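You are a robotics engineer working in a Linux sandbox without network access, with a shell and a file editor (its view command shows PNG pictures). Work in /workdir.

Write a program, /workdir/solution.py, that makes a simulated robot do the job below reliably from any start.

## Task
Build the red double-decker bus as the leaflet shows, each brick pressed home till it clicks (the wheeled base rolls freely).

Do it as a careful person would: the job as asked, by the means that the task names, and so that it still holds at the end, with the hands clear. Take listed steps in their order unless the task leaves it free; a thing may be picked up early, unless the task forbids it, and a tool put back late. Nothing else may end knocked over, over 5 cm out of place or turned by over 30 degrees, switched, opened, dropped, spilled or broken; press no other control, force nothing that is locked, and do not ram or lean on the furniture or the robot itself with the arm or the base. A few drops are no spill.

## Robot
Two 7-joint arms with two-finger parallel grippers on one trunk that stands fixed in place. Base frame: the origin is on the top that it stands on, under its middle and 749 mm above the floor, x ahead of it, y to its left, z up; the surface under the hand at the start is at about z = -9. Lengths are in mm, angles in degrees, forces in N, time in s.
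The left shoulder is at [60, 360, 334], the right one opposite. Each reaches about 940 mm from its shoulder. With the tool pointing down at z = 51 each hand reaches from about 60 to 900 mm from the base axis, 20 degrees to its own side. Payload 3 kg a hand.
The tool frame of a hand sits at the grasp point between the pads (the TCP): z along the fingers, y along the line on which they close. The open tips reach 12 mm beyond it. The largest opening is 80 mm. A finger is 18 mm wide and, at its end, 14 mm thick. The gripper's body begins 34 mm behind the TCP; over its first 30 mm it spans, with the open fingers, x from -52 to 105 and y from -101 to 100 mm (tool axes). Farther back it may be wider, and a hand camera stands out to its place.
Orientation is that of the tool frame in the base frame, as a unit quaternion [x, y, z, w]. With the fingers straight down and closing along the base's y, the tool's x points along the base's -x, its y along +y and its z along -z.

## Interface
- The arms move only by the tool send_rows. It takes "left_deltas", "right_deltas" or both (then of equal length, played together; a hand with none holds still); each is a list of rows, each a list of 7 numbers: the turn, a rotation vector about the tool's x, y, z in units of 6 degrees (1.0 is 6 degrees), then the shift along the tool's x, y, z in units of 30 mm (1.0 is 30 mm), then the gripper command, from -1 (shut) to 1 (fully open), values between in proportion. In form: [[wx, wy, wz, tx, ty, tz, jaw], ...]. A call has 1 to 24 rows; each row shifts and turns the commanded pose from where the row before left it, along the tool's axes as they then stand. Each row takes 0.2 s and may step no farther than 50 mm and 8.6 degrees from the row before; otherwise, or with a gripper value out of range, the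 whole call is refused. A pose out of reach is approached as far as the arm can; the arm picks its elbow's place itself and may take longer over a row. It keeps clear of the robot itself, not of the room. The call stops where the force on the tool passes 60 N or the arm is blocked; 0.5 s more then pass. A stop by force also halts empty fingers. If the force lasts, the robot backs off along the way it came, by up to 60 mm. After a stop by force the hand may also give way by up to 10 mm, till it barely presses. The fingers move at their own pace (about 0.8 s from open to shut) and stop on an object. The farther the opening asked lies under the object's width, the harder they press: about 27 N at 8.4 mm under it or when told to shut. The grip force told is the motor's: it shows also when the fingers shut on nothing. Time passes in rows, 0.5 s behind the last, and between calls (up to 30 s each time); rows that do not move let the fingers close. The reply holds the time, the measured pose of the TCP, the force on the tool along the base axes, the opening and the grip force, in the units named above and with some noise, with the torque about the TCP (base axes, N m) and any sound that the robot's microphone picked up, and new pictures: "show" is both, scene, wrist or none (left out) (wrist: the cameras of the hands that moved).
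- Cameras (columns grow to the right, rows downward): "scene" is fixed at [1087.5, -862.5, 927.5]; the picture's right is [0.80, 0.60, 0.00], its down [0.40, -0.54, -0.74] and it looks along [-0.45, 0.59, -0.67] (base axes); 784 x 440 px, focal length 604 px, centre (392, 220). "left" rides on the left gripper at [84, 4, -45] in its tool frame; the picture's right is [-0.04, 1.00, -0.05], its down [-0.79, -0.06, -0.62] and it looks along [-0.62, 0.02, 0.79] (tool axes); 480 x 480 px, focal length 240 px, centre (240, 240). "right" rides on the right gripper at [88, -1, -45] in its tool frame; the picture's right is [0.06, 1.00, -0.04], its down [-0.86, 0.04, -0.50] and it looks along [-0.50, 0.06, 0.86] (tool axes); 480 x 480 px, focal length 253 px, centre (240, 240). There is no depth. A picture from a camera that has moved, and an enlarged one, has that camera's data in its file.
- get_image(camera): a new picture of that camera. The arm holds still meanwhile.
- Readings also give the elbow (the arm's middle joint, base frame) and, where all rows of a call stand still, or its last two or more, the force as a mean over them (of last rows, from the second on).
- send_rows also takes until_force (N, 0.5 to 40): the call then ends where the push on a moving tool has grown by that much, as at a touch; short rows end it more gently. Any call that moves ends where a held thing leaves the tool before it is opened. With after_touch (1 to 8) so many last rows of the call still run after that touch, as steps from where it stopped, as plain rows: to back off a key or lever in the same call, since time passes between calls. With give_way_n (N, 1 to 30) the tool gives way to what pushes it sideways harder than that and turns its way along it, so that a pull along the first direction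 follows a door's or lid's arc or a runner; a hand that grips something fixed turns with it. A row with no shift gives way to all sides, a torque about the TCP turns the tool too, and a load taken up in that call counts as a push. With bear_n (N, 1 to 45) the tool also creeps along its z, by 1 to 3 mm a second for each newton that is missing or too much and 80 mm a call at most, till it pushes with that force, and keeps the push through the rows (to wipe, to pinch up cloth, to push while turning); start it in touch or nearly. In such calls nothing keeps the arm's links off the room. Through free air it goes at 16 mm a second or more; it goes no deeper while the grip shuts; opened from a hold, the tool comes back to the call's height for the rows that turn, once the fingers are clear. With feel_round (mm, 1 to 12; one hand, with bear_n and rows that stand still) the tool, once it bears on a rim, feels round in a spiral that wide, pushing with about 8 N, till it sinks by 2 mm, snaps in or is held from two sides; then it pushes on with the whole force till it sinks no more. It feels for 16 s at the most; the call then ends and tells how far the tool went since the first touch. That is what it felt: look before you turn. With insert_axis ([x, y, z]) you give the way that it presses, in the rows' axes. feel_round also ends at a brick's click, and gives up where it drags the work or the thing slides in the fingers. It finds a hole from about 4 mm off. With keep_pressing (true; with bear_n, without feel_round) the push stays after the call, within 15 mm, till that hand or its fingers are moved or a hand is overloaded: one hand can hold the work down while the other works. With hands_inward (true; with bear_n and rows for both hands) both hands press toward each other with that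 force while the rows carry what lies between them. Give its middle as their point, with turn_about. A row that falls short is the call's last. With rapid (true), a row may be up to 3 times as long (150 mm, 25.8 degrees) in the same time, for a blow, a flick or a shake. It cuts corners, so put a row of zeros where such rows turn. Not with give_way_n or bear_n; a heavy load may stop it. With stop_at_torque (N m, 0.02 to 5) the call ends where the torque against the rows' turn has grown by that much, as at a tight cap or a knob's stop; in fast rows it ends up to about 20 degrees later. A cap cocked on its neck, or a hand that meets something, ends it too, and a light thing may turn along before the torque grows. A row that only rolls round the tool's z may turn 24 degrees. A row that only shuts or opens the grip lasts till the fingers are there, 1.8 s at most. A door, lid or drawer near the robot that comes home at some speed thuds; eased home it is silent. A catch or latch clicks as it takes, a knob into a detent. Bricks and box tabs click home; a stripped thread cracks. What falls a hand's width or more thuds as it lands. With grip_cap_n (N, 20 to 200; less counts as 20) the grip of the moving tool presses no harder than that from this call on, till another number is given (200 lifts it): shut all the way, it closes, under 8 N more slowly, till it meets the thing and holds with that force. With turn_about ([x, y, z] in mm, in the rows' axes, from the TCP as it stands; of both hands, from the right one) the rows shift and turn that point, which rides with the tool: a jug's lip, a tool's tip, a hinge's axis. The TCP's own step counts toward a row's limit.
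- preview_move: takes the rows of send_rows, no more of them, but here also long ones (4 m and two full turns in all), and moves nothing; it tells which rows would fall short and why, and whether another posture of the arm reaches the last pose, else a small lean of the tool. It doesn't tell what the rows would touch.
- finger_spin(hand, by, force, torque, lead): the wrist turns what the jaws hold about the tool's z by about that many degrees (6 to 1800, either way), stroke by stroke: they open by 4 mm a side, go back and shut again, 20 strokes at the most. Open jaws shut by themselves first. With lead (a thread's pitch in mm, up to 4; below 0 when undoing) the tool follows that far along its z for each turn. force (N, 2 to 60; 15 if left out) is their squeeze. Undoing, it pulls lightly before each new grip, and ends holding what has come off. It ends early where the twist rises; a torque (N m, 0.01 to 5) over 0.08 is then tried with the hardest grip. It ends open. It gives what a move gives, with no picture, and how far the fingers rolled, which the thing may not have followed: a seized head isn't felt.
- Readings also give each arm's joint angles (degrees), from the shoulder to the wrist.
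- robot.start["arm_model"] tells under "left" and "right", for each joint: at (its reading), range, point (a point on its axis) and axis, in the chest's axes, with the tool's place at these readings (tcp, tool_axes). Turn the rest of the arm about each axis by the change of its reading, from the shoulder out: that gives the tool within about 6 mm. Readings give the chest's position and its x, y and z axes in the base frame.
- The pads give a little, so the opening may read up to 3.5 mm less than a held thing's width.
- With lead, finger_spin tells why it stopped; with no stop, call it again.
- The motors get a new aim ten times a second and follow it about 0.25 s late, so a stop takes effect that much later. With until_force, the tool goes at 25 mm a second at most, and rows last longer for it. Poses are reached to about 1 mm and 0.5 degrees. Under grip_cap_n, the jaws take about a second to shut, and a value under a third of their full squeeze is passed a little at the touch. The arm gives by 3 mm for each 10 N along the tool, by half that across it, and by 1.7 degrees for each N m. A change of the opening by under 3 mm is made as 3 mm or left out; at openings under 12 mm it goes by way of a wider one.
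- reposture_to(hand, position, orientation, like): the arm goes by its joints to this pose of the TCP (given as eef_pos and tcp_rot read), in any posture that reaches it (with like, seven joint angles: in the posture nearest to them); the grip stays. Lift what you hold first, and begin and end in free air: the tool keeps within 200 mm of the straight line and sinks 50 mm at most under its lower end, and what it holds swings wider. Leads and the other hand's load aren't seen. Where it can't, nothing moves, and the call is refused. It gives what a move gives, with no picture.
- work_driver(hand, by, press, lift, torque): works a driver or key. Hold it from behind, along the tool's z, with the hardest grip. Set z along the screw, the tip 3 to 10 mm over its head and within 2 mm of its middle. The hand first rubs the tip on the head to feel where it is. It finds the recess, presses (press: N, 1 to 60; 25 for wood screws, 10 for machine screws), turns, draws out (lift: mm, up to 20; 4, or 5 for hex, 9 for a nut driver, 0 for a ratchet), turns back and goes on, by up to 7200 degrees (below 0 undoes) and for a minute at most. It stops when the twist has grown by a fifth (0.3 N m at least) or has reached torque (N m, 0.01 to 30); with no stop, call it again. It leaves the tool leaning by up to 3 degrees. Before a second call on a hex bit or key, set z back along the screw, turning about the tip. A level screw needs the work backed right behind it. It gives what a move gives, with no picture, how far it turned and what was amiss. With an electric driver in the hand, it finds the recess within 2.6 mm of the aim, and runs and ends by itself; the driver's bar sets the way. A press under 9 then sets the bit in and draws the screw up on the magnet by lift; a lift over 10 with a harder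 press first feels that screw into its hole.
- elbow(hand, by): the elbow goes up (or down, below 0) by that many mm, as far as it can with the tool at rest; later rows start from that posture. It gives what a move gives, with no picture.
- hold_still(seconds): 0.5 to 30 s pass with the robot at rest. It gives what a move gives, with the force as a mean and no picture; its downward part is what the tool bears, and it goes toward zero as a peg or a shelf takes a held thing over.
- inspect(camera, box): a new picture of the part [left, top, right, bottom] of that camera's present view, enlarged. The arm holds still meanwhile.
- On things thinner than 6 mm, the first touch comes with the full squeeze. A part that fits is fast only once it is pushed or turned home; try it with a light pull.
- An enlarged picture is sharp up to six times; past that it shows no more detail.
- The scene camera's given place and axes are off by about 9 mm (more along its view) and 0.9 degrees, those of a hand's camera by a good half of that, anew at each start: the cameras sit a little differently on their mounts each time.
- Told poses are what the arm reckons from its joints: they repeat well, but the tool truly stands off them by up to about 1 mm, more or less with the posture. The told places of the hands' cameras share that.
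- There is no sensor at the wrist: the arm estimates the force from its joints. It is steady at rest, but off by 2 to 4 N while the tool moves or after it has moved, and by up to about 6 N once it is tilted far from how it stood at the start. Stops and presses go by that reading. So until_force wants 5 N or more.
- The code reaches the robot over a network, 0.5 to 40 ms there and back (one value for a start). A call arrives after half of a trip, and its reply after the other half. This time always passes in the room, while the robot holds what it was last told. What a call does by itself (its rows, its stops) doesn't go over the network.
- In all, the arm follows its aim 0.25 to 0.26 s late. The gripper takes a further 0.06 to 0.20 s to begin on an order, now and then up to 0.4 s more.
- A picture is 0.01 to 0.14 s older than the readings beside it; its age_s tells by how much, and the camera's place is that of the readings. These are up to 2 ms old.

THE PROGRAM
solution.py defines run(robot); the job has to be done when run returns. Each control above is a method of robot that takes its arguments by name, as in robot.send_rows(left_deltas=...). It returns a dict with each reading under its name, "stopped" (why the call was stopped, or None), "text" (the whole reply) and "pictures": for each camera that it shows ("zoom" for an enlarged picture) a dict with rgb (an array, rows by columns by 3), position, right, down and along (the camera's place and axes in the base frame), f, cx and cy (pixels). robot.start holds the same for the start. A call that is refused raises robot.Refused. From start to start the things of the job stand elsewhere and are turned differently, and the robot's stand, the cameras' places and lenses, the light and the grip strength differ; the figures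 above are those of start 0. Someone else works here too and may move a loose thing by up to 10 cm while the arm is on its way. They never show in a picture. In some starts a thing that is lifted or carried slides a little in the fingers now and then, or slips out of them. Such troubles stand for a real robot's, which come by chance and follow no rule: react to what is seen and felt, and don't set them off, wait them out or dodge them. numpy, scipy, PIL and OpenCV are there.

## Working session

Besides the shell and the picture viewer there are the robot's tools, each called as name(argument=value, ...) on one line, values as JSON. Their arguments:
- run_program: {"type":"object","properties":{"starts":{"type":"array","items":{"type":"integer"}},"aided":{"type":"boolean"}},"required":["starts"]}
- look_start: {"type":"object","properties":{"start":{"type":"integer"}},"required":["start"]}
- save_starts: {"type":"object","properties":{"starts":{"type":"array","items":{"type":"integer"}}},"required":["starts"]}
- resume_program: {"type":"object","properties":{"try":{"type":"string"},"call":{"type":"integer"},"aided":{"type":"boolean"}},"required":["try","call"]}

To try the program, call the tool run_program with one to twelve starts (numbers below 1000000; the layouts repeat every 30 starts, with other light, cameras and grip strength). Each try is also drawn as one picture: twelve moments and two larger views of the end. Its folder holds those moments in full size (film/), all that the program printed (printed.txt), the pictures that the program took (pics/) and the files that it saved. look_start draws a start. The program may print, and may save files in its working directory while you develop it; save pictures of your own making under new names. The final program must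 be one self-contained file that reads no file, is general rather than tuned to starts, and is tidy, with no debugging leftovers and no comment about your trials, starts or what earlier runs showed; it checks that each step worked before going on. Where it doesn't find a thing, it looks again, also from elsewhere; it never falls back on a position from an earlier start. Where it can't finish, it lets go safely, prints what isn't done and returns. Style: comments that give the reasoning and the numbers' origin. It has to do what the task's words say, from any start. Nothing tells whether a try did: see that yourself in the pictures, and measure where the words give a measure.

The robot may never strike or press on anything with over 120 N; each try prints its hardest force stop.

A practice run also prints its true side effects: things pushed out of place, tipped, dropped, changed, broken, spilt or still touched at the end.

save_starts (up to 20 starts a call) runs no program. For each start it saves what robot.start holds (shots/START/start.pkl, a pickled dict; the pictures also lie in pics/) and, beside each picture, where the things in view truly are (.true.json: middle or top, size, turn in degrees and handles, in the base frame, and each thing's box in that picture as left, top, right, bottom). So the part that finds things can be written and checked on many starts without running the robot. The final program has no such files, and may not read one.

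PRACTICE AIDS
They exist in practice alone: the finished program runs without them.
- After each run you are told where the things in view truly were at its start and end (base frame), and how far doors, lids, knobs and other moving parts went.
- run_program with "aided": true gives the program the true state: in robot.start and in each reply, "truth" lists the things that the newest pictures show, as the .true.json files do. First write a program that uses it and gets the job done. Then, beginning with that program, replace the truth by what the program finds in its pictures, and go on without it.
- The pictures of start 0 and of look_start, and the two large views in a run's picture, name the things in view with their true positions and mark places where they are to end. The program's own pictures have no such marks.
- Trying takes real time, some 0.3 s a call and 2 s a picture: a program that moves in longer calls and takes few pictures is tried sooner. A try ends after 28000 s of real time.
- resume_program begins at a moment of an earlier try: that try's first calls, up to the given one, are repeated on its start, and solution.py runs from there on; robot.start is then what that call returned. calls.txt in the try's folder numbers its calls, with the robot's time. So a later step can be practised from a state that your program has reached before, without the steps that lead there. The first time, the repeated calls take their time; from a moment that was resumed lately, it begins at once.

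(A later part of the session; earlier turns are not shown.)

```bash
cd /workdir && cat dev/src/b_fit.py dev/src/c_find.py
```

```text
# ---------------------------------------------------------------- fitting shapes to pictures
BODY_EDGE, STUD_RIM, HOLE_RIM = range(3)
RANDOM = np.random.default_rng(0)


class Edges(NamedTuple):
    """Points along the edges of a shape, in its own frame."""
    points: np.ndarray
    along: np.ndarray     # the edge's direction
    outward: np.ndarray   # the way in which the edge moves when the thing looks fatter
    sort: np.ndarray      # BODY_EDGE, STUD_RIM or HOLE_RIM
    block: np.ndarray     # index of the block that it belongs to

    def only(self, chosen):
        return Edges(*(column[chosen] for column in self))


@lru_cache(maxsize=None)
def edges_of(shape):
    """Samples about every millimetre of the bodies' edges and of the rims of the hollow studs."""
    rows = []
    angles = (np.arange(24) + 0.5) * 2 * np.pi / 24
    spokes = np.c_[np.cos(angles), np.sin(angles), np.zeros(24)]
    for index, block in enumerate(shape):
        low, high = block.body()
        for axis, signs in product(range(3), product((-1, 1), repeat=2)):
            outward = np.insert(np.array(signs, float), axis, 0)
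            for value in np.arange(low[axis] + 1, high[axis] - 0.7):
                point = np.where(outward > 0, high, low)
                point[axis] = value
                rows.append((point, np.eye(3)[axis], outward, BODY_EDGE, index))
        for foot, spoke in product(block.stud_feet(), spokes):
            for sort, radius in ((STUD_RIM, STUD_RADIUS), (HOLE_RIM, HOLE_RADIUS)):
                rows.append((foot + STUD_HEIGHT * UP + radius * spoke,
                             (-spoke[1], spoke[0], 0), spoke, sort, index))
    return Edges(*map(np.array, zip(*rows)))


class View:
    """A picture with its camera's pose (x right, y down, z along) and the boxes in its way."""

    def __init__(self, rgb, camera, f, centre, blockers=()):
        self.rgb, self.camera, self.f = rgb, camera, f
        self.centre = np.asarray(centre, float)
        self.blockers = list(blockers)
        self.size = np.array(rgb.shape[1::-1])
        self._fields = {}

    @property
    def eye(self):
        return self.camera[:3, 3]

    def project(self, points):
        """Array indices (column, row); pixel middles lie at half-integer picture coordinates."""
        local = (points - self.eye) @ self.camera[:3, :3]
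        return local[..., :2] / np.maximum(local[..., 2:], 1.0) * self.f + self.centre - 0.5

    def shows(self, pixels, margin=0.0):
        return np.all((pixels >= margin) & (pixels <= self.size - 1 - margin), axis=-1)

    def scale_at(self, point):
        """Pixels for each millimetre."""
        return self.f / max(30.0, (point - self.eye) @ self.camera[:3, 2])

    def cropped(self, points, margin):
        """The part of the picture within margin mm of the points, or None if that lies outside."""
        pixels = self.project(points)
        reach = margin * self.scale_at(points.mean(axis=0))
        low = np.clip(pixels.min(axis=0) - reach, 0, self.size).astype(int)
        high = np.clip(pixels.max(axis=0) + reach, 0, self.size).astype(int)
        if min(high - low) < 16:
            return None
        return View(self.rgb[low[1]:high[1], low[0]:high[0]], self.camera, self.f,
                    self.centre - low, self.blockers)

    def field(self, blur):
        blur = max(0.8, round(blur, 1))
        if blur not in self._fields:
            self._fields[blur] = edge_field(self.rgb, blur)
        return self._fields[blur]


def edge_field(rgb, blur):
    """Cosine and sine of twice the direction of the colour gradient, fading where it is faint.

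    Doubling the angle makes an edge count alike whichever side is brighter, and lets
    the mat's random weave average to nothing. The logarithm gives black parts the same
    contrast as bright ones."""
    image = cv2.GaussianBlur(np.log(rgb.astype(np.float32) + 25), (0, 0), blur)
    across, down = (cv2.Scharr(image, -1, dx, 1 - dx, scale=blur / 32) for dx in (1, 0))
    xx, yy, xy = (cv2.transform(a * b, np.ones((1, 3), np.float32))
                  for a, b in ((across, across), (down, down), (across, down)))
    power = xx + yy
    norm = 0.7 * power + 0.5 * cv2.GaussianBlur(power, (0, 0), 1.5 * blur) + 0.015 ** 2
    return np.dstack([(xx - yy) / norm, 2 * xy / norm])


def sample(image, pixels):
    """The image at a two-dimensional array of (column, row) places."""
    pixels = pixels.astype(np.float32)
    return cv2.remap(image, pixels[..., 0], pixels[..., 1], cv2.INTER_LINEAR)


def visible_edges(view, shape, pose):
    edges = edges_of(shape)
    edges = edges.only(view.shows(view.project(place(pose, edges.points)), 3))
    own = [Box(pose, *block.body()).grown(-0.05) for block in shape]
    for box in own + view.blockers:
        edges = edges.only(~box.hides(place(pose, edges.points), view.eye))
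    # A stud hides a point if the line of sight comes within its radius while at its height.
    feet = np.vstack([block.stud_feet() for block in shape[-6:]])
    start = edges.points[:, None] - feet
    way = unit(place(inverse(pose), view.eye) - edges.points)[:, None] + 1e-9
    levels = np.stack([-start[..., 2], STUD_HEIGHT - 0.05 - start[..., 2]]) / way[..., 2]
    enter, leave = np.maximum(levels.min(axis=0), 0), levels.max(axis=0)
    nearest = -(start[..., :2] * way[..., :2]).sum(axis=-1) / (way[..., :2] ** 2).sum(axis=-1)
    passing = start[..., :2] + np.clip(nearest, enter, leave)[..., None] * way[..., :2]
    hidden = (enter < leave) & (np.linalg.norm(passing, axis=-1) < STUD_RADIUS + 0.2)
    return edges.only(~hidden.any(axis=1))


def drawn(view, edges, pose):
    """Where the edges fall in the picture, and their normals there."""
    pixels = view.project(place(pose, edges.points))
    tangent = unit(view.project(place(pose, edges.points + 0.01 * edges.along)) - pixels)
    return pixels, tangent[:, ::-1] * [1, -1]


def doubled(normals):
    return np.stack([normals[..., 0] ** 2 - normals[..., 1] ** 2,
                     2 * normals[..., 0] * normals[..., 1]], axis=-1)


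def crown_of(shape):
    """The middle of a shape's top. Turning about it disturbs its picture least."""
    return frame([0, 0, max(block.top for block in shape)])


def agreement(view, shape, pose):
    """The visible edges, and for each how well the picture shows it (about 0: not, 1: clearly)."""
    edges = visible_edges(view, shape, pose)
    if not len(edges.points):
        return edges, np.zeros(0)
    pixels, normals = drawn(view, edges, pose)
    field = view.field(0.2 * view.scale_at((pose @ crown_of(shape))[:3, 3]))
    return edges, (sample(field, pixels[None])[0] * doubled(normals)).sum(axis=1)


def search(views, shape, pose, spread, crowd=500):
    """The pose within about spread (a twist) whose edges best match the views, by annealing."""
    crown = crown_of(shape)
    origin = pose @ crown
    spread = np.asarray(spread, float)
    best = np.zeros((1, 6))
    coarse = np.clip(spread[:3].max() / 3, 0.4, 1.3)
    finest = np.minimum(spread, [0.15] * 3 + [0.4] * 3)
    for stage, share in enumerate(np.linspace(0, 1, 9)):
        if stage % 3 == 0:
            now = twisted(origin, best[0]) @ inverse(crown)
            seen = [visible_edges(view, shape, now) for view in views]
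            seen = [edges.only(RANDOM.permutation(len(edges.points))[:220]) for edges in seen]
        step = spread ** (1 - share) * finest ** share
        count = crowd * (3 if stage == 0 else 1)
        twists = np.vstack([best, best[RANDOM.integers(len(best), size=count)]
                            + RANDOM.normal(size=(count, 6)) * step])
        axes = origin[:3, :3] @ Rotation.from_rotvec(twists[:, 3:], degrees=True).as_matrix()
        marks = np.zeros(len(twists))
        for view, edges in zip(views, seen):
            if not len(edges.points):
                continue
            to_camera = (view.camera[:3, :3].T @ axes).astype(np.float32)
            shift = place(inverse(view.camera) @ origin, twists[:, :3]).astype(np.float32)
            local = to_camera @ (edges.points - crown[:3, 3]).T.astype(np.float32) + shift[..., None]
            along = to_camera @ edges.along.T.astype(np.float32)
            u, v = local[:, 0] / local[:, 2], local[:, 1] / local[:, 2]
            du, dv = along[:, 0] - u * along[:, 2], along[:, 1] - v * along[:, 2]
            blur = coarse * (0.2 / coarse) ** (stage // 3 / 2) * view.scale_at(origin[:3, 3])
            found = sample(view.field(blur), np.dstack([u, v]) * view.f + view.centre - 0.5)
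            marks += ((found[..., 0] * (dv * dv - du * du) - found[..., 1] * 2 * du * dv)
                      / (du * du + dv * dv + 1e-9)).sum(axis=1)
        best = twists[np.argsort(-marks)[:max(4, 40 - 6 * stage)]]
    return twisted(origin, best[0]) @ inverse(crown)


def edge_offsets(image, pixels, normals, reach):
    """For each point: how far along its normal (pixels) the picture's edge lies, and its weight."""
    steps = np.arange(-np.ceil(reach) - 1, np.ceil(reach) + 1.1, 0.5)
    line = pixels[:, None] + normals[:, None] * steps[:, None]
    aside = (normals[:, ::-1] * [1, -1])[:, None]
    profile = sum(sample(image, line + k * aside) for k in (-1.2, 0, 1.2)) / 3
    slope = np.linalg.norm(profile[:, 2:] - profile[:, :-2], axis=-1)
    before, middle, after = slope[:, :-2], slope[:, 1:-1], slope[:, 2:]
    steps = steps[2:-2]
    merit = np.sqrt(middle) * (middle > before) * (middle >= after) * np.exp(-(steps / reach) ** 2)
    peak = merit.argmax(axis=1)
    rows = np.arange(len(peak))
    before, middle, after = before[rows, peak], middle[rows, peak], after[rows, peak]
    fraction = np.clip((after - before) / (2 * middle - before - after + 1e-6), -1, 1) / 4
    # Slopes of a few grey levels for each pixel are grain.
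    return steps[peak] + fraction, (merit[rows, peak] > 0) * middle ** 2 / (middle ** 2 + 5.0 ** 2)


def refine(views, shape, pose, expected, doubt):
    """Least-squares fit of the edges, drawn towards the expected pose within doubt (a twist).

    Glare and blur make things look fatter or thinner; that is fitted along with the pose
    for each sort of edge, so that it isn't taken for a change of distance. Returns the
    pose and the covariance of its twist about the crown."""
    crown = crown_of(shape)
    prior = np.r_[1 / np.asarray(doubt, float) ** 2, [1 / 0.04 ** 2] * 3]
    fatter = np.zeros(3)
    images = [cv2.GaussianBlur(view.rgb.astype(np.float32), (0, 0),
                               np.clip(0.15 * view.scale_at(pose[:3, 3]), 0.6, 1.2)) for view in views]
    for stage, reach in enumerate((0.9, 0.7, 0.6, 0.5, 0.4, 0.4, 0.4)):
        if stage % 4 == 0:
            seen = [visible_edges(view, shape, pose) for view in views]
        normal = np.diag(prior)
        pull = prior * np.r_[twist_between(pose @ crown, expected @ crown), -fatter]
        for view, image, edges in zip(views, images, seen):
            if not len(edges.points):
                continue
            scale = view.scale_at(place(pose, edges.points.mean(axis=0)))
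            pixels, normals = drawn(view, edges, pose)
            offsets, weights = edge_offsets(image, pixels, normals, max(1.5, reach * scale))
            arm = edges.points - crown[:3, 3]
            moves = [*np.eye(3), *(np.cross(np.radians(axis), arm) for axis in np.eye(3)),
                     *(edges.outward * (edges.sort == sort)[:, None] for sort in range(3))]
            effect = np.stack([((view.project(place(pose, edges.points + 0.01 * move)) - pixels)
                                * normals).sum(axis=1) / 0.01 for move in moves], axis=1)
            miss = offsets - effect[:, 6:] @ fatter
            tolerance = max(0.4, 0.25 * reach * scale)
            # Neighbouring points err together, so each counts as if good to 2 pixels only.
            weights = weights / (1 + (miss / tolerance) ** 2) / 2.0 ** 2
            normal += effect.T @ (effect * weights[:, None])
            pull += effect.T @ (miss * weights)
        covariance = np.linalg.inv(normal)
        change = covariance @ pull
        pose = twisted(pose @ crown, change[:6]) @ inverse(crown)
        fatter += change[6:]
    return pose, covariance[:6, :6]


# ---------------------------------------------------------------- finding things
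MAT_WEAVE = np.array([316.0, 676.0])
MAT_RIM, MAT_THICKNESS = 12.0, 9.0
BOARD_WIDTH, BOARD_HEIGHT, BOARD_LEAN = 420.0, 300.0, 30.0


def find_outline(views, weights, contrast, points, inward, centre, spread):
    """Finds a large, level-standing outline across which a mix of log colours (weights) drops.

    Searches x, y, heading and size. Comparing at several distances from the outline
    lets the search home in from far off. Returns its pose, size factor and mark (0 to 1)."""
    images = []
    for view in views:
        image = cv2.GaussianBlur(np.log(view.rgb + np.float32(10)) @ np.float32(weights), (0, 0), 0.8)
        image[[0, -1]] = image[:, [0, -1]] = np.nan
        for box in view.blockers:
            cv2.fillConvexPoly(image, cv2.convexHull(view.project(box.corners()).astype(np.int32)), np.nan)
        images.append(image)
    pairs = np.vstack([points + side * step * inward for side in (1, -1) for step in (1, 3, 7, 14, 28)])
    best = np.array([[centre[0], centre[1], 0.0, 1.0]])
    for stage in range(11):
        count = 5000 if stage < 2 else 600
        tries = np.vstack([best, best[RANDOM.integers(len(best), size=count)]
                           + RANDOM.normal(size=(count, 4)) * spread * (1 if stage == 0 else 0.25 * 0.6 ** stage)])
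        tries[:, 3] = np.clip(tries[:, 3], 0.9, 1.1)
        flat = (tries[:, :1] + 1j * tries[:, 1:2]
                + tries[:, 3:] * np.exp(1j * np.radians(tries[:, 2:3])) * (pairs[:, 0] + 1j * pairs[:, 1]))
        world = np.dstack([flat.real, flat.imag, np.broadcast_to(pairs[:, 2] + centre[2], flat.shape)])
        marks, counted = 0, 0
        for view, image in zip(views, images):
            inner, outer = np.hsplit(sample(image, np.clip(view.project(world), 0, view.size - 1)), 2)
            marks = marks + np.nansum(np.tanh((inner - outer) / contrast), axis=1)
            counted = counted + np.isfinite(inner - outer).sum(axis=1)
        order = np.argsort(-marks)[:max(5, 30 - 5 * stage)]
        best = tries[order]
    x, y, yaw, size = best[0]
    return frame([x, y, centre[2]], turn(0, 0, yaw)), size, marks[order[0]] / max(1, counted[order[0]])


def find_mat(views, level):
    """The mat as a box whose pose lies on its top; its weave is darker than its rim and the table."""
    run = np.linspace(-0.92, 0.92, 18)
    sides = [(np.insert([along], axis, sign), np.insert([0.0], axis, -sign))
             for axis in (0, 1) for sign in (-1, 1) for along in run]
    points, inward = (np.c_[np.array(column), np.zeros(len(sides))] for column in zip(*sides))
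    pose, size, mark = find_outline(views, [-0.5, -0.5, 0], 0.3, points * np.r_[MAT_WEAVE / 2, 0], inward,
                                    [540, -50, level], [50, 170, 11, 0.04])
    half = MAT_WEAVE / 2 * size + MAT_RIM
    return Box(pose, np.r_[-half, -MAT_THICKNESS], np.r_[half, 0]), mark


def find_board(views, mat):
    """The leaflet's board as a box; it stands behind the mat, and is bluer than the wooden table."""
    lean = turn(0, -BOARD_LEAN, 0)
    foot = [([0, y, 0], [0, 0, 1]) for y in np.linspace(-0.47, 0.47, 24) * BOARD_WIDTH]
    flanks = [([0, sign * BOARD_WIDTH / 2, z], [0, -sign, 0]) for sign in (-1, 1) for z in range(10, 110, 12)]
    points, inward = (np.array(column) @ lean.T for column in zip(*foot, *flanks))
    behind = place(mat.pose, [mat.low[0] - 55, 0, -MAT_THICKNESS])
    pose, size, mark = find_outline(views, [-0.5, -0.5, 1.3], 0.15, points, inward, behind, [30, 90, 11, 0.04])
    half = BOARD_WIDTH / 2 * size
    return Box(pose @ frame(axes=lean), np.array([-40, -half, -10]), np.array([0, half, BOARD_HEIGHT * size])), mark


# Parts that can be told apart by their form alone.
FORMS = (RED2, RED4, WHITE3, WHITE4, RED5)
SURVEY_MARGIN = 140.0


def candidates(view, mat, forms):
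    """Rough places of parts that lie studs up: rows of mark, index in forms, x, y and heading.

    The picture is redrawn as a plan, in which each stud is a ring. A part is a grid of
    rings within a rectangle; that pattern is slid over the plan at every fifth degree."""
    level, fine, coarse = mat.pose[2, 3], 2 / 3, 2.0
    low = mat.corners().min(axis=0)[:2] - SURVEY_MARGIN
    high = mat.corners().max(axis=0)[:2] + SURVEY_MARGIN
    count = np.ceil((high - low) / coarse).astype(int)
    x, y = np.meshgrid(*(low[k] + (np.arange(3 * count[k]) - 1) * fine for k in (0, 1)))
    plan = sample(view.rgb, view.project(np.dstack([x, y, np.full_like(x, level + BRICK)])))
    x, y = np.meshgrid(*[np.arange(-8, 9) * fine] * 2)
    band = (np.hypot(x, y) > HOLE_RADIUS - 1) & (np.hypot(x, y) < STUD_RADIUS + 0.5)
    ring = doubled(unit(np.dstack([x, y]))) * band[..., None] / band.sum()
    field = edge_field(plan, 0.9)
    rings = sum(cv2.filter2D(field[..., k], -1, ring[..., k]) for k in (0, 1))
    rings = cv2.dilate(rings, cv2.getStructuringElement(cv2.MORPH_ELLIPSE, (5, 5)))[1::3, 1::3].copy()
    lines = cv2.resize(edge_field(plan, 1.8), tuple(count), interpolation=cv2.INTER_AREA)

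    rows = []
    for yaw in range(0, 180, 5):
        axes = turn(0, 0, yaw)[:2, :2]
        corners = np.array(list(product(*zip(low, high)))) @ axes
        origin, size = axes @ corners.min(axis=0), tuple((np.ptp(corners, axis=0) / coarse).astype(int))

        def turned(image, height):
            # A plan at another height is the same plan, scaled about the spot below the camera.
            gain = (view.eye[2] - level - BRICK) / (view.eye[2] - level - height)
            shift = (view.eye[:2] + gain * (origin - view.eye[:2]) - low) / coarse
            return cv2.warpAffine(image, np.c_[gain * axes, shift], size,
                                  flags=cv2.INTER_LINEAR | cv2.WARP_INVERSE_MAP)

        crosswise = lines @ np.float32(doubled(axes[:, 0]))
        maps = {height: (turned(rings, height + STUD_HEIGHT), turned(crosswise, height))
                for height in (PLATE, BRICK, DECK)}
        for index, kind in enumerate(forms):
            studs, ends, spans = [], [], []
            for number in (kind.studs, 2):
                cells = np.arange(8 * number + 1)
                studs.append((cells % 8 == 4) / number)
                ends.append((cells % (8 * number) == 0) / 2)
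                spans.append(np.ones(len(cells)) / len(cells))
            ring_map, line_map = maps[kind.height]
            marks = (cv2.sepFilter2D(ring_map, -1, *studs)
                     + 0.25 * cv2.sepFilter2D(line_map, -1, ends[0], spans[1])
                     - 0.35 * cv2.sepFilter2D(line_map, -1, spans[0], ends[1]))
            for row, column in np.argwhere((marks > 0.33) & (marks == cv2.dilate(marks, np.ones((5, 5))))):
                rows.append((marks[row, column], index, *(origin + axes @ [column, row] * coarse), yaw))
    return np.array(sorted(rows, reverse=True)).reshape(-1, 5)


@dataclass(eq=False)
class Thing:
    """A loose part, or the bus as far as it is built."""
    shape: tuple
    pose: np.ndarray

    @property
    def kind(self):
        return self.shape[0].kind

    @property
    def foot(self):
        return self.pose[:3, 3]

    def at(self, pose):
        return Thing(self.shape, pose)

    def hull(self):
        half = np.array([self.kind.length, TRACK if self.kind == BASE else WIDTH]) / 2
        return Box(self.pose, np.r_[-half, 0], np.r_[half, crown_of(self.shape)[2, 3] + STUD_HEIGHT])

    def boxes(self):
        """The room that it takes up: its body, and the base's two pairs of wheels."""
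        pose, low, high = self.hull()
        if self.kind != BASE:
            return [self.hull()]
        return [self.hull().grown([0, (WIDTH - TRACK) / 2, 0]),
                Box(pose, low, np.r_[low[0] + WHEEL, high[1], WHEEL]),
                Box(pose, np.r_[high[0] - WHEEL, low[1:]], np.r_[high[:2], WHEEL])]


class Match(NamedTuple):
    pose: np.ndarray
    covariance: np.ndarray
    mark: float       # how well the picture shows the shape there, from 0 to 1
    evidence: float   # grows with the length of the edges that are borne out

    @property
    def good(self):
        # A true match scores 0.6 to 0.95, a chance likeness under 0.5.
        return self.mark > 0.52


def match(view, thing, spread, doubt, crowd=500):
    """Finds the thing near its supposed pose: searched within spread, then fitted within doubt."""
    shape, missed = thing.shape, Match(thing.pose, np.eye(6), 0.0, 0.0)
    view = view.cropped(thing.hull().corners(), 8 + 3 * max(spread[:3]))
    if view is None:
        return missed
    pose, covariance = refine([view], shape, search([view], shape, thing.pose, spread, crowd), thing.pose, doubt)
    edges, marks = agreement(view, shape, pose)
    if len(marks) < 120:
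        return missed
    # Where the picture is burnt out, a missing edge says little.
    brightest = sample(view.rgb, drawn(view, edges, pose)[0][None])[0].min(axis=1)
    weights = np.where((brightest > 243) & (marks < 0.3) & (edges.sort != BODY_EDGE), 0.1, 1.0)
    return Match(pose, covariance, np.average(marks, weights=weights), (marks - 0.35) @ weights)


def best_of(matches):
    return max(matches, key=lambda found: found.evidence)


def locate(view, thing, spread, doubt, crowd=2000):
    """Like match, for a wide search. Studs look alike, so places one stud further on are tried too."""
    best = match(view, thing, spread, doubt, crowd)
    for _ in range(BASE.studs):
        nearby = np.minimum(spread, [1, 1, 1, 2, 2, 1])
        other = best_of(match(view, thing.at(best.pose @ frame(PITCH * step)), nearby, doubt, 100)
                        for step in np.vstack([np.eye(3)[:2], -np.eye(3)[:2]]))
        if other.evidence <= best.evidence:
            break
        best = other
    return best


def tint(views, points):
    """Redness and yellowness (log colour ratios) of the points, over the views that show them."""
    tints = []
    for view in views:
        pixels = view.project(points)
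        shown = view.shows(pixels)
        for box in view.blockers:
            shown &= ~box.hides(points, view.eye)
        tints.append(-np.diff(np.log(sample(view.rgb, pixels[None])[0][shown] + 10.0), axis=1))
    return np.median(np.vstack(tints + [np.zeros((1, 2))]), axis=0)


def coloured(form, redness, yellowness):
    """The kind with this form and tint, if there is one.

    The tint is taken against the brown mat's, which cancels a colour cast. Redness is then
    above 0.4 for red parts and below -0.1 for blue, black and white ones."""
    if yellowness > 0.3:
        kinds = [YELLOW2]
    elif redness > 0.12:
        kinds = [RED2, RED4, RED5]
    else:
        kinds = [BLACK2, BLUE4, WHITE3, WHITE4, BASE]
    return next((kind for kind in kinds if (kind.studs, kind.height) == (form.studs, form.height)), None)


def recognise(sharp, wide, mat, forms):
    """The parts that lie studs up, clearest first, from enlarged (sharp) and plain (wide) views."""
    rows = []
    for number, view in enumerate(sharp):
        rough = candidates(view, mat, forms)
        for box in view.blockers:
            rough = rough[~box.hides(np.c_[rough[:, 2:4], np.full(len(rough), mat.pose[2, 3] + 12)], view.eye)]
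        rows.append(np.c_[rough, np.full(len(rough), number)])
    rows = np.vstack(rows)
    rows = rows[np.argsort(-rows[:, 0])]
    mat_tint = tint(wide, mat.grown([-20, -20, 0]).grid(25))
    things, misses = [], 0
    while len(rows) and misses < 12:
        # Of all forms that may cover the best spot left, the one with the most evidence wins.
        offset = ((rows[0, 2:4] - rows[:, 2:4]) @ [1, 1j]) * np.exp(-1j * np.radians(rows[:, 4]))
        lengths = np.array([form.length for form in forms])[rows[:, 1].astype(int)]
        rivals = rows[(abs(offset.real) < lengths / 2) & (abs(offset.imag) < 14)]
        results = []
        for _, index, x, y, yaw, number in rivals[np.unique(rivals[:, 1], return_index=True)[1]]:
            thing = Thing((Block(forms[int(index)]),), frame([x, y, mat.pose[2, 3]], turn(0, 0, yaw)))
            # A part may hang over the mat's edge or lie beside it.
            sunk = MAT_THICKNESS / 2 * (inset(mat, thing.foot) < 15)
            thing.pose[2, 3] -= sunk
            doubt = [9, 9, 1 + sunk, 20, 20, 9]
            fits = [match(sharp[int(number)], thing, [1.5 + sunk / 3, 1.5 + sunk / 3, 0, 9, 9, 3], doubt, 300)]
            thing.pose = fits[0].pose
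            fits += [match(view, thing, [1.5 + sunk / 3, 1.5 + sunk / 3, 0, 3, 3, 1], doubt, 100)
                     for view in sharp if view is not sharp[int(number)]]
            thing.pose = best_of(fits).pose
            colour = tint(wide, thing.boxes()[0].grown([-5, -5, -4]).grid(4)) - mat_tint
            kind = coloured(thing.kind, *colour)
            apart = clearance(frame()[None], thing.boxes()[:1], [other.boxes()[0] for other in things])[0]
            if kind and best_of(fits).good and apart > -4:
                results.append((sum(max(0, fit.evidence) for fit in fits), Thing((Block(kind),), thing.pose)))
                results[-1][1].info = (colour.round(2), [round(float(f.mark), 2) for f in fits])  #DEV
        if not results:
            misses += 1
            rows = rows[abs(offset) > 12]
            continue
        things.append(max(results, key=lambda result: result[0])[1])
        things[-1].info += (sorted(int(r[0]) for r in results)[-2:],)  #DEV
        spots = np.c_[rows[:, 2:4], np.full(len(rows), mat.pose[2, 3])]
        rows = rows[(inset(things[-1].boxes()[0], spots) < -10) & (abs(offset) > 6)]
    return things
```

```bash
cd /workdir && cat dev/src/d_hand.py dev/src/e_table.py
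```

```text
# ---------------------------------------------------------------- the hands
DOWN = np.diag([-1.0, 1.0, -1.0])
TIP = 12.5             # the fingertips reach this far beyond the TCP
FULL_OPENING = 80.0
ARM_LENGTH = 708.0     # shoulder to wrist: 720 mm when stretched, by the arm's model
WRIST_BACK, WRIST_ASIDE = 207.0, 88.0   # from the TCP to the wrist, by the same model
# The last joint turns 164 degrees either way; the rest is left for the elbow's swing.
ROLL_RANGE = 148.0
ZOOM = 4


class Setback(Exception):
    """A step went wrong in a way that a fresh look and another try may mend."""


def view_of(picture):
    axes = Rotation.from_matrix(np.c_[picture["right"], picture["down"], picture["along"]]).as_matrix()
    return View(np.asarray(picture["rgb"]), frame(picture["position"], axes),
                picture["f"], (picture["cx"], picture["cy"]))


def pointing_down(position, yaw, lean=0.0):
    """A tool pose. At yaw 0 the camera is on the robot's side; lean turns its view further down."""
    return frame(position, turn(0, 0, yaw) @ turn(0, lean, 0) @ DOWN)


def raised(pose, height):
    return frame(height * UP) @ pose


def fingers(opening):
    """Both fingers in the tool's frame: the tips, and the shanks that slant outward above them."""
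    sections = (([-9.5, opening / 2, -9], [9.5, opening / 2 + 14, TIP]),
                ([-10.5, opening / 2 + 2, -18], [10.5, opening / 2 + 20, -9]),
                ([-10.5, opening / 2 + 2, -34], [10.5, opening / 2 + 28, -18]))
    return [Box(frame(axes=turn(0, 0, yaw)), np.array(low), np.array(high))
            for low, high in sections for yaw in (0, 180)]


class Hand:
    """One arm with its gripper and camera."""

    def __init__(self, robot, side):
        self.robot, self.side, self.reply = robot, side, robot.start
        self.shoulder = np.add(robot.start["chest position"], robot.start["arm_model"][side]["point"][0])
        self.outward = np.sign(self.shoulder[1])
        self.opening = FULL_OPENING   # as asked
        self.load = None              # the held thing, with its pose in the tool's frame
        self.lens = view_of(robot.start["pictures"][side])
        self.told_mount = inverse(self.pose) @ self.lens.camera
        self.mount = self.told_mount  # the camera in the tool's frame
        self.calibrated = False

    def reading(self, name):
        return np.array(self.reply[f"{self.side}_{name}"], float)

    @property
    def pose(self):
        return frame(self.reading("eef_pos"), Rotation.from_quat(self.reading("tcp_rot")).as_matrix())

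    def body(self):
        """The hand behind the fingers, in the tool's frame: gripper, plug, camera and wrist."""
        camera = self.mount[:3, 3]
        spans = (([-33, -102, -110], [33, 102, -34]), ([-53, -30, -110], [0, 30, -34]),
                 (camera + [-60, -28, -60], camera + [28, 28, 16]), ([-75, -75, -260], [75, 75, -105]))
        return [Box(frame(), np.array(low), np.array(high)) for low, high in spans]

    def roll(self, poses):
        """For each tool pose: about how far the last joint stands from the middle of its range."""
        bearing = heading((poses[:, :3, 3] - self.shoulder).T)
        return wrap(heading(poses[:, :3, 1].T) - 90 - bearing + 45 * self.outward)

    def wrists(self, poses):
        """For each tool pose: the frame of the wrist, with x away from the shoulder and z as the tool's."""
        along = poses[:, :3, 2]
        behind = poses[:, :3, 3] - WRIST_BACK * along
        across = unit(np.cross(along, behind - self.shoulder))
        wrists = poses.copy()
        wrists[:, :3, 0], wrists[:, :3, 1] = np.cross(across, along), across
        wrists[:, :3, 3] = behind - WRIST_ASIDE * wrists[:, :3, 0]
        return wrists

    def reaches(self, poses, spare=0.0):
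        stretch = np.linalg.norm(self.wrists(poses)[:, :3, 3] - self.shoulder, axis=1)
        return (stretch < ARM_LENGTH - spare) & (abs(self.roll(poses)) < ROLL_RANGE)

    def follow(self, poses, pace=45.0, rest=1, **options):
        """Moves through the poses at pace mm a row, then rests for some rows. Returns why it stopped, if it did.

        The steps are counted from the measured pose, so that each move also mends the last one's error."""
        rows, here = [], self.pose
        for goal in poses:
            step = twist_between(here, goal)
            count = int(max(np.linalg.norm(step[:3]) / pace, np.linalg.norm(step[3:]) / 8.4)) + 1
            rows += [np.r_[step[3:] / 6, step[:3] @ turn(*step[3:] * k / count) / 30] / count for k in range(count)]
            here = goal
        rows = [[*map(float, row), float(2 * self.opening / FULL_OPENING - 1)] for row in rows + [np.zeros(6)] * rest]
        for first in range(0, len(rows), 24):
            self.reply = self.robot.send_rows(**{f"{self.side}_deltas": rows[first:first + 24]}, **options)
            if self.reply.get('heard'): note('      heard', self.reply['heard'], self.reply['time'])  #DEV
            if self.reply["stopped"]:
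                note('      stopped', self.reply['time'], self.reply['stopped'][:150], self.reading('eef_pos'), self.reading('wrist_force'), self.reading('opening'))  #DEV
                return self.reply["stopped"]
        return None

    def set_opening(self, opening):
        self.opening = min(opening, FULL_OPENING)
        self.follow([], rest=2)

    def corrected(self, told):
        """A view of this hand's camera with the calibrated mount in place of the told one."""
        tool = told.camera @ inverse(self.told_mount)
        return View(told.rgb, tool @ self.mount, told.f, told.centre, told.blockers)

    def picture(self, box=None):
        """A new picture, or an enlarged part of it, with the camera's pose as told."""
        if box is None:
            view = view_of(self.robot.get_image(camera=self.side)["pictures"][self.side])
        else:
            view = view_of(self.robot.inspect(camera=self.side, box=[int(edge) for edge in box])["pictures"]["zoom"])
        tool = view.camera @ inverse(self.told_mount)
        view.blockers = [Box(tool @ box.pose, box.low, box.high).grown(1) for box in fingers(self.reading("opening"))]
        return view

    def pixels_of(self, points):
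        """Where the points fall in a plain picture taken from here, drawn in to its border."""
        view = View(self.lens.rgb, self.pose @ self.mount, self.lens.f, self.lens.centre)
        return np.clip(view.project(points), 0, view.size - 1).astype(int)

    def look(self, box):
        """A view that is enlarged as far as still shows the box; beyond six times nothing is gained."""
        pixels = self.pixels_of(box.corners())
        side = int(max(np.ptp(pixels, axis=0).max(), self.lens.size[0] / 6))
        corner = np.clip((pixels.min(axis=0) + pixels.max(axis=0) - side) // 2, 0, self.lens.size - side)
        return self.corrected(self.picture([*corner, *(corner + side)]))

    def panorama(self, box):
        """A plain picture, and a large one in which the box is covered with enlarged tiles; both as told."""
        wide = self.picture()
        large = cv2.resize(wide.rgb, None, fx=ZOOM, fy=ZOOM, interpolation=cv2.INTER_CUBIC)
        pixels, size = self.pixels_of(box.grid(20)), wide.size[0]
        side = size // ZOOM
        first = np.minimum(pixels.min(axis=0), size - (np.ptp(pixels, axis=0) // side + 1) * side)
        for corner in np.unique(first + (pixels - first) // side * side, axis=0):
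            left, top = ZOOM * corner
            tile = self.picture([*corner, *(corner + side)])
            large[top:top + size, left:left + size] = cv2.resize(tile.rgb, (size, size))
        return wide, View(large, wide.camera, ZOOM * wide.f, ZOOM * wide.centre, wide.blockers)

# ---------------------------------------------------------------- planning
LOOSE_HEIGHT = BRICK + STUD_HEIGHT
SOLE_GAP = 1.2         # between the fingertips and the ground when they grip a plate
FINGER_PLAY = 4.5      # between each open finger and the part


class Grip(NamedTuple):
    pose: np.ndarray   # of the tool
    yaw: float         # 0 or 180: across the thing's width; 90 or 270: by its ends
    span: float        # the thing's size between the fingers
    opening: float
    cost: float


def levelled(pose, level):
    return frame([*pose[:2, 3], level], turn(0, 0, heading(pose[:, 0])))


class Table:
    """What is known to be where, and the room that this leaves the hands."""

    def __init__(self, hands, mat):
        self.hands, self.mat = hands, mat
        self.board = self.bus = self.carried = None
        self.parts = []

    @property
    def level(self):
        return self.mat.pose[2, 3]

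    def ground(self, points):
        return self.level - MAT_THICKNESS * (inset(self.mat, points) < -1)

    def settled(self, pose):
        """The pose, laid exactly flat on the mat or the table if it nearly lies so."""
        for level in (self.level, self.level - MAT_THICKNESS):
            if tilt_of(pose) < 4 and abs(pose[2, 3] - level) < MAT_THICKNESS / 2:
                return levelled(pose, level)
        return pose

    def boxes(self, *left_out):
        return [box for thing in [self.bus, *self.parts] if thing not in (None, self.carried, *left_out) for box in thing.boxes()]

    def room_at_board(self, hand, poses):
        if self.board is None:
            return np.full(len(poses), np.inf)
        wrist = Box(frame(), np.array([-60, -90, -60]), np.array([60, 90, 45]))
        return np.minimum(clearance(poses, hand.body() + fingers(hand.opening), [self.board]),
                          clearance(hand.wrists(poses), [wrist], [self.board]) + 15)

    def admits(self, hand, poses, opening, obstacles, spare=0.0):
        """For each tool pose: can the hand be there, with spare mm more than the least margins?"""
        free = hand.reaches(poses, spare)
        poses = poses[free]
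        lowest = np.vstack([box.corners() for box in hand.body()]) @ poses[:, 2, :3].T + poses[:, 2, 3]
        free[free] = ((clearance(poses, fingers(opening), obstacles) > 1 + spare / 2)
                      & (clearance(poses, hand.body(), obstacles) > 4 + spare * (opening > 0))
                      & (self.room_at_board(hand, poses) > 8 + spare) & (lowest.min(axis=0) > self.level + 4))
        return free

    def grips(self, thing, plain):
        """Ways to take the thing, best first. Plain ones are upright and across its width, as building needs."""
        kind, top = thing.kind, crown_of(thing.shape)[2, 3]
        # The fingers reach down as far as leaves the gripper's body above the bus, and on a
        # loose part stay above its underside, so that they never bear on the layer below.
        tips = {DECK: max(DECK - 10, top - 35), BRICK: 6.5, PLATE: SOLE_GAP}[kind.height]
        tilt = unit(np.cross(UP, thing.pose[:3, 2])) * tilt_of(thing.pose)
        askew = tilt_of(thing.pose) > 4
        if plain and askew:
            return []
        found = []
        for yaw, offset, lean, share, play in product(
                (0, 180) if plain and kind.studs > 2 else (0, 90, 180, 270),
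                (0, -6, 6) if plain else (0, -6, 6, -12, 12, -20, 20, -30, 30),
                (0,) if plain else (0, -15, 15, -35),
                (0, 0.25, 0.5, 0.75, 1) if askew else (0,), (FINGER_PLAY, 2.5)):
            span, extent = (kind.length, WIDTH) if yaw % 180 else (WIDTH, kind.length)
            if span + 2 * play > FULL_OPENING or abs(offset) > extent / 2 - 3:
                continue
            pose = thing.pose @ frame(axes=turn(0, 0, yaw)) @ pointing_down([offset, 0, tips], 0, lean)
            pose = frame(pose[:3, 3], turn(*(share - 1) * tilt) @ pose[:3, :3]) @ frame(-TIP * UP)
            soles = place(pose, [[x, side * (span / 2 + y), TIP] for x in (-9, 0, 9)
                                 for side in (-1, 1) for y in (0, play, 7 + play, 14 + play)])
            pose = raised(pose, max(0, (self.ground(soles) + SOLE_GAP - soles[:, 2]).max()))
            pads = place(inverse(thing.pose) @ pose, [[[x, side * span / 2, TIP] for x in (-3, 3)] for side in (-1, 1)])
            purchase = min(5, top - pads[..., 2].min(axis=1).max())
            skew = np.degrees(np.arcsin(abs(thing.pose[:3, 2] @ pose[:3, 1])))
            if purchase > 2:
                cost = abs(offset) / 8 + abs(lean) / 8 + skew / 4 - purchase - play / 2
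                found.append(Grip(pose, yaw, span, span + 2 * play, cost))
        return sorted(found, key=lambda grip: grip.cost)

    def takes(self, thing, plain, hands, obstacles=None, spare=0.0):
        """The (hand, grip) pairs for which there is room, best first."""
        grips = self.grips(thing, plain)
        obstacles = [box for box in (self.boxes(thing) if obstacles is None else obstacles)
                     if inset(box, thing.foot) > -170]
        found = []
        for hand, opening in product(hands, {grip.opening for grip in grips}):
            alike = [grip for grip in grips if grip.opening == opening]
            poses = np.array([grip.pose for grip in alike])
            effort = abs(hand.roll(poses)) / 200 + np.linalg.norm(thing.foot - hand.shoulder) / 100
            found += [(grip.cost + extra, hand, grip) for grip, extra, free
                      in zip(alike, effort, self.admits(hand, poses, opening, obstacles, spare)) if free]
        return [entry[1:] for entry in sorted(found, key=lambda entry: entry[0])]

    def spots(self, step, yaws):
        """Level poses all over the mat."""
        top = Box(self.mat.pose, self.mat.low * [1, 1, 0], self.mat.high)
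        turns = [turn(0, 0, heading(self.mat.pose[:, 0]) + yaw) for yaw in yaws]
        return np.array([frame(point, axes) for point in top.grid(step) for axes in turns])

    def margin_on_mat(self, shape, poses):
        corners = Thing(shape, frame()).hull().corners()
        return inset(self.mat, corners @ poses[:, :3, :3].transpose(0, 2, 1) + poses[:, None, :3, 3]).min(axis=1)

    def suit_building(self, poses, spare):
        """For each pose of the bus: is it on the mat, clear of the leaflet and in easy reach of both hands?"""
        hands_room = Box(frame(), np.array([-185, -104, DECK + 45]), np.array([185, 104, 300]))
        fine = (self.margin_on_mat(BUS, poses) > 4 + spare) & (clearance(poses, [hands_room], [self.board]) > spare)
        for hand, end in product(self.hands, (-64, 64)):
            distance = np.linalg.norm((poses @ [end, 0, 0, 1])[:, :2] - hand.shoulder[:2], axis=1)
            fine &= (distance > 300 + spare) & (distance < 745 - spare)
        return fine

    def best_site(self, stuck):
        """Where the bus is to stand so that the fewest things must be moved, and none of the stuck ones."""
        poses = np.concatenate([[self.bus.pose], self.spots(18, range(0, 180, 15))])
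        fine = self.suit_building(poses, 22)
        fine[0] = self.suit_building(poses[:1], 14)[0] and tilt_of(self.bus.pose) < 3
        poses = poses[fine]
        distance = np.linalg.norm(poses[:, :3, 3] - self.bus.foot, axis=1)
        cost = 1.2 * (distance > 0) + distance / 1000
        finished = [box.grown([8, 0, 0]) for box in Thing(BUS, frame()).boxes()]
        for part in self.parts:
            hemmed = np.ones(len(poses), bool)
            for hand, grip in {grip.yaw: (hand, grip) for hand, grip
                               in self.takes(part, part not in stuck, self.hands, self.boxes(part, self.bus))[::-1]}.values():
                taken = [box._replace(pose=grip.pose @ box.pose) for box in hand.body() + fingers(grip.opening)]
                hemmed &= clearance(poses, finished, taken) < 9
            gap = clearance(poses, finished, part.boxes())
            cost += (hemmed & (gap < 110) | (gap < 8)) * (10 if part in stuck else 1)
        if not len(poses):
            raise Setback("there is no place on the mat where the bus can be built")
        return poses[cost.argmin()]

    def spot_for(self, hand, opening, obstacles, least):
        """The nearest pose, least mm away or more, where the held part can be put and later taken for building."""
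        part = hand.load.at(frame())
        poses = self.spots(15, range(0, 360, 15))
        distance = np.linalg.norm(poses[:, :2, 3] - hand.pose[:2, 3], axis=1)
        tools = poses @ inverse(hand.load.pose)
        cost = distance + abs(hand.roll(tools) - hand.roll(hand.pose[None])) / 3
        for spare in (14, 6):
            free = (self.margin_on_mat(part.shape, poses) > spare) & (distance >= least)
            free[free] = clearance(poses[free], part.boxes(), obstacles) > 12 + spare
            free[free] = self.admits(hand, tools[free], opening, self.boxes(), 3)
            plain = [poses[free] @ pointing_down((TIP + SOLE_GAP) * UP, yaw) for yaw in (0, 180)]
            free[free] = np.any([self.admits(hand, each, WIDTH + 2 * FINGER_PLAY, obstacles, spare) for each in plain], axis=0)
            if free.any():
                return poses[free][cost[free].argmin()]
        raise Setback(f"there is no free place for the {part.kind}")

    def route(self, hand, goal):
        """Poses from where the hand is to the goal: straight in plan, and as high as each spot needs."""
        ends = np.array([hand.pose, goal])
        (start, way), axes = (ends[0, :3, 3], ends[1, :3, 3] - ends[0, :3, 3]), ends[0, :3, :3]
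        # The wrist turns the way round that keeps the last joint within its range.
        sweep = np.diff(hand.roll(ends) + heading((ends[:, :3, 3] - hand.shoulder).T))[0]
        lean = turn_vector((turn(0, 0, sweep) @ axes).T @ goal[:3, :3])
        count = int(max(np.linalg.norm(way[:2]) / 30, np.linalg.norm([sweep, *lean]) / 8)) + 2
        poses = np.array([frame(start + share * way, turn(0, 0, share * sweep) @ axes @ turn(*share * lean))
                          for share in np.linspace(0, 1, count)])
        moving = hand.body() + fingers(max(hand.opening, hand.reading("opening")))
        if hand.load:
            moving += hand.load.boxes()
            poses[:, 2, 3] = ends[:, 2, 3].min()   # what is carried low can't fall far
        carpet = Box(frame(), np.array([0, -2000, -500]), np.array([2000, 2000, self.level + LOOSE_HEIGHT]))
        obstacles = [carpet] + [box for box in self.boxes() if box.corners()[:, 2].max() > carpet.high[2] + 2]
        tight = np.ones(count, bool)
        while tight.any():
            tight[tight] = np.minimum(clearance(poses[tight], moving, obstacles),
                                      self.room_at_board(hand, poses[tight]) - 10) < 8
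            poses[tight, 2, 3] += 6
        heights = np.pad(poses[:, 2, 3], 1, "edge")
        poses[:, 2, 3] = np.max([heights[:-2], heights[1:-1], heights[2:]], axis=0)
        return [*poses, goal]
```

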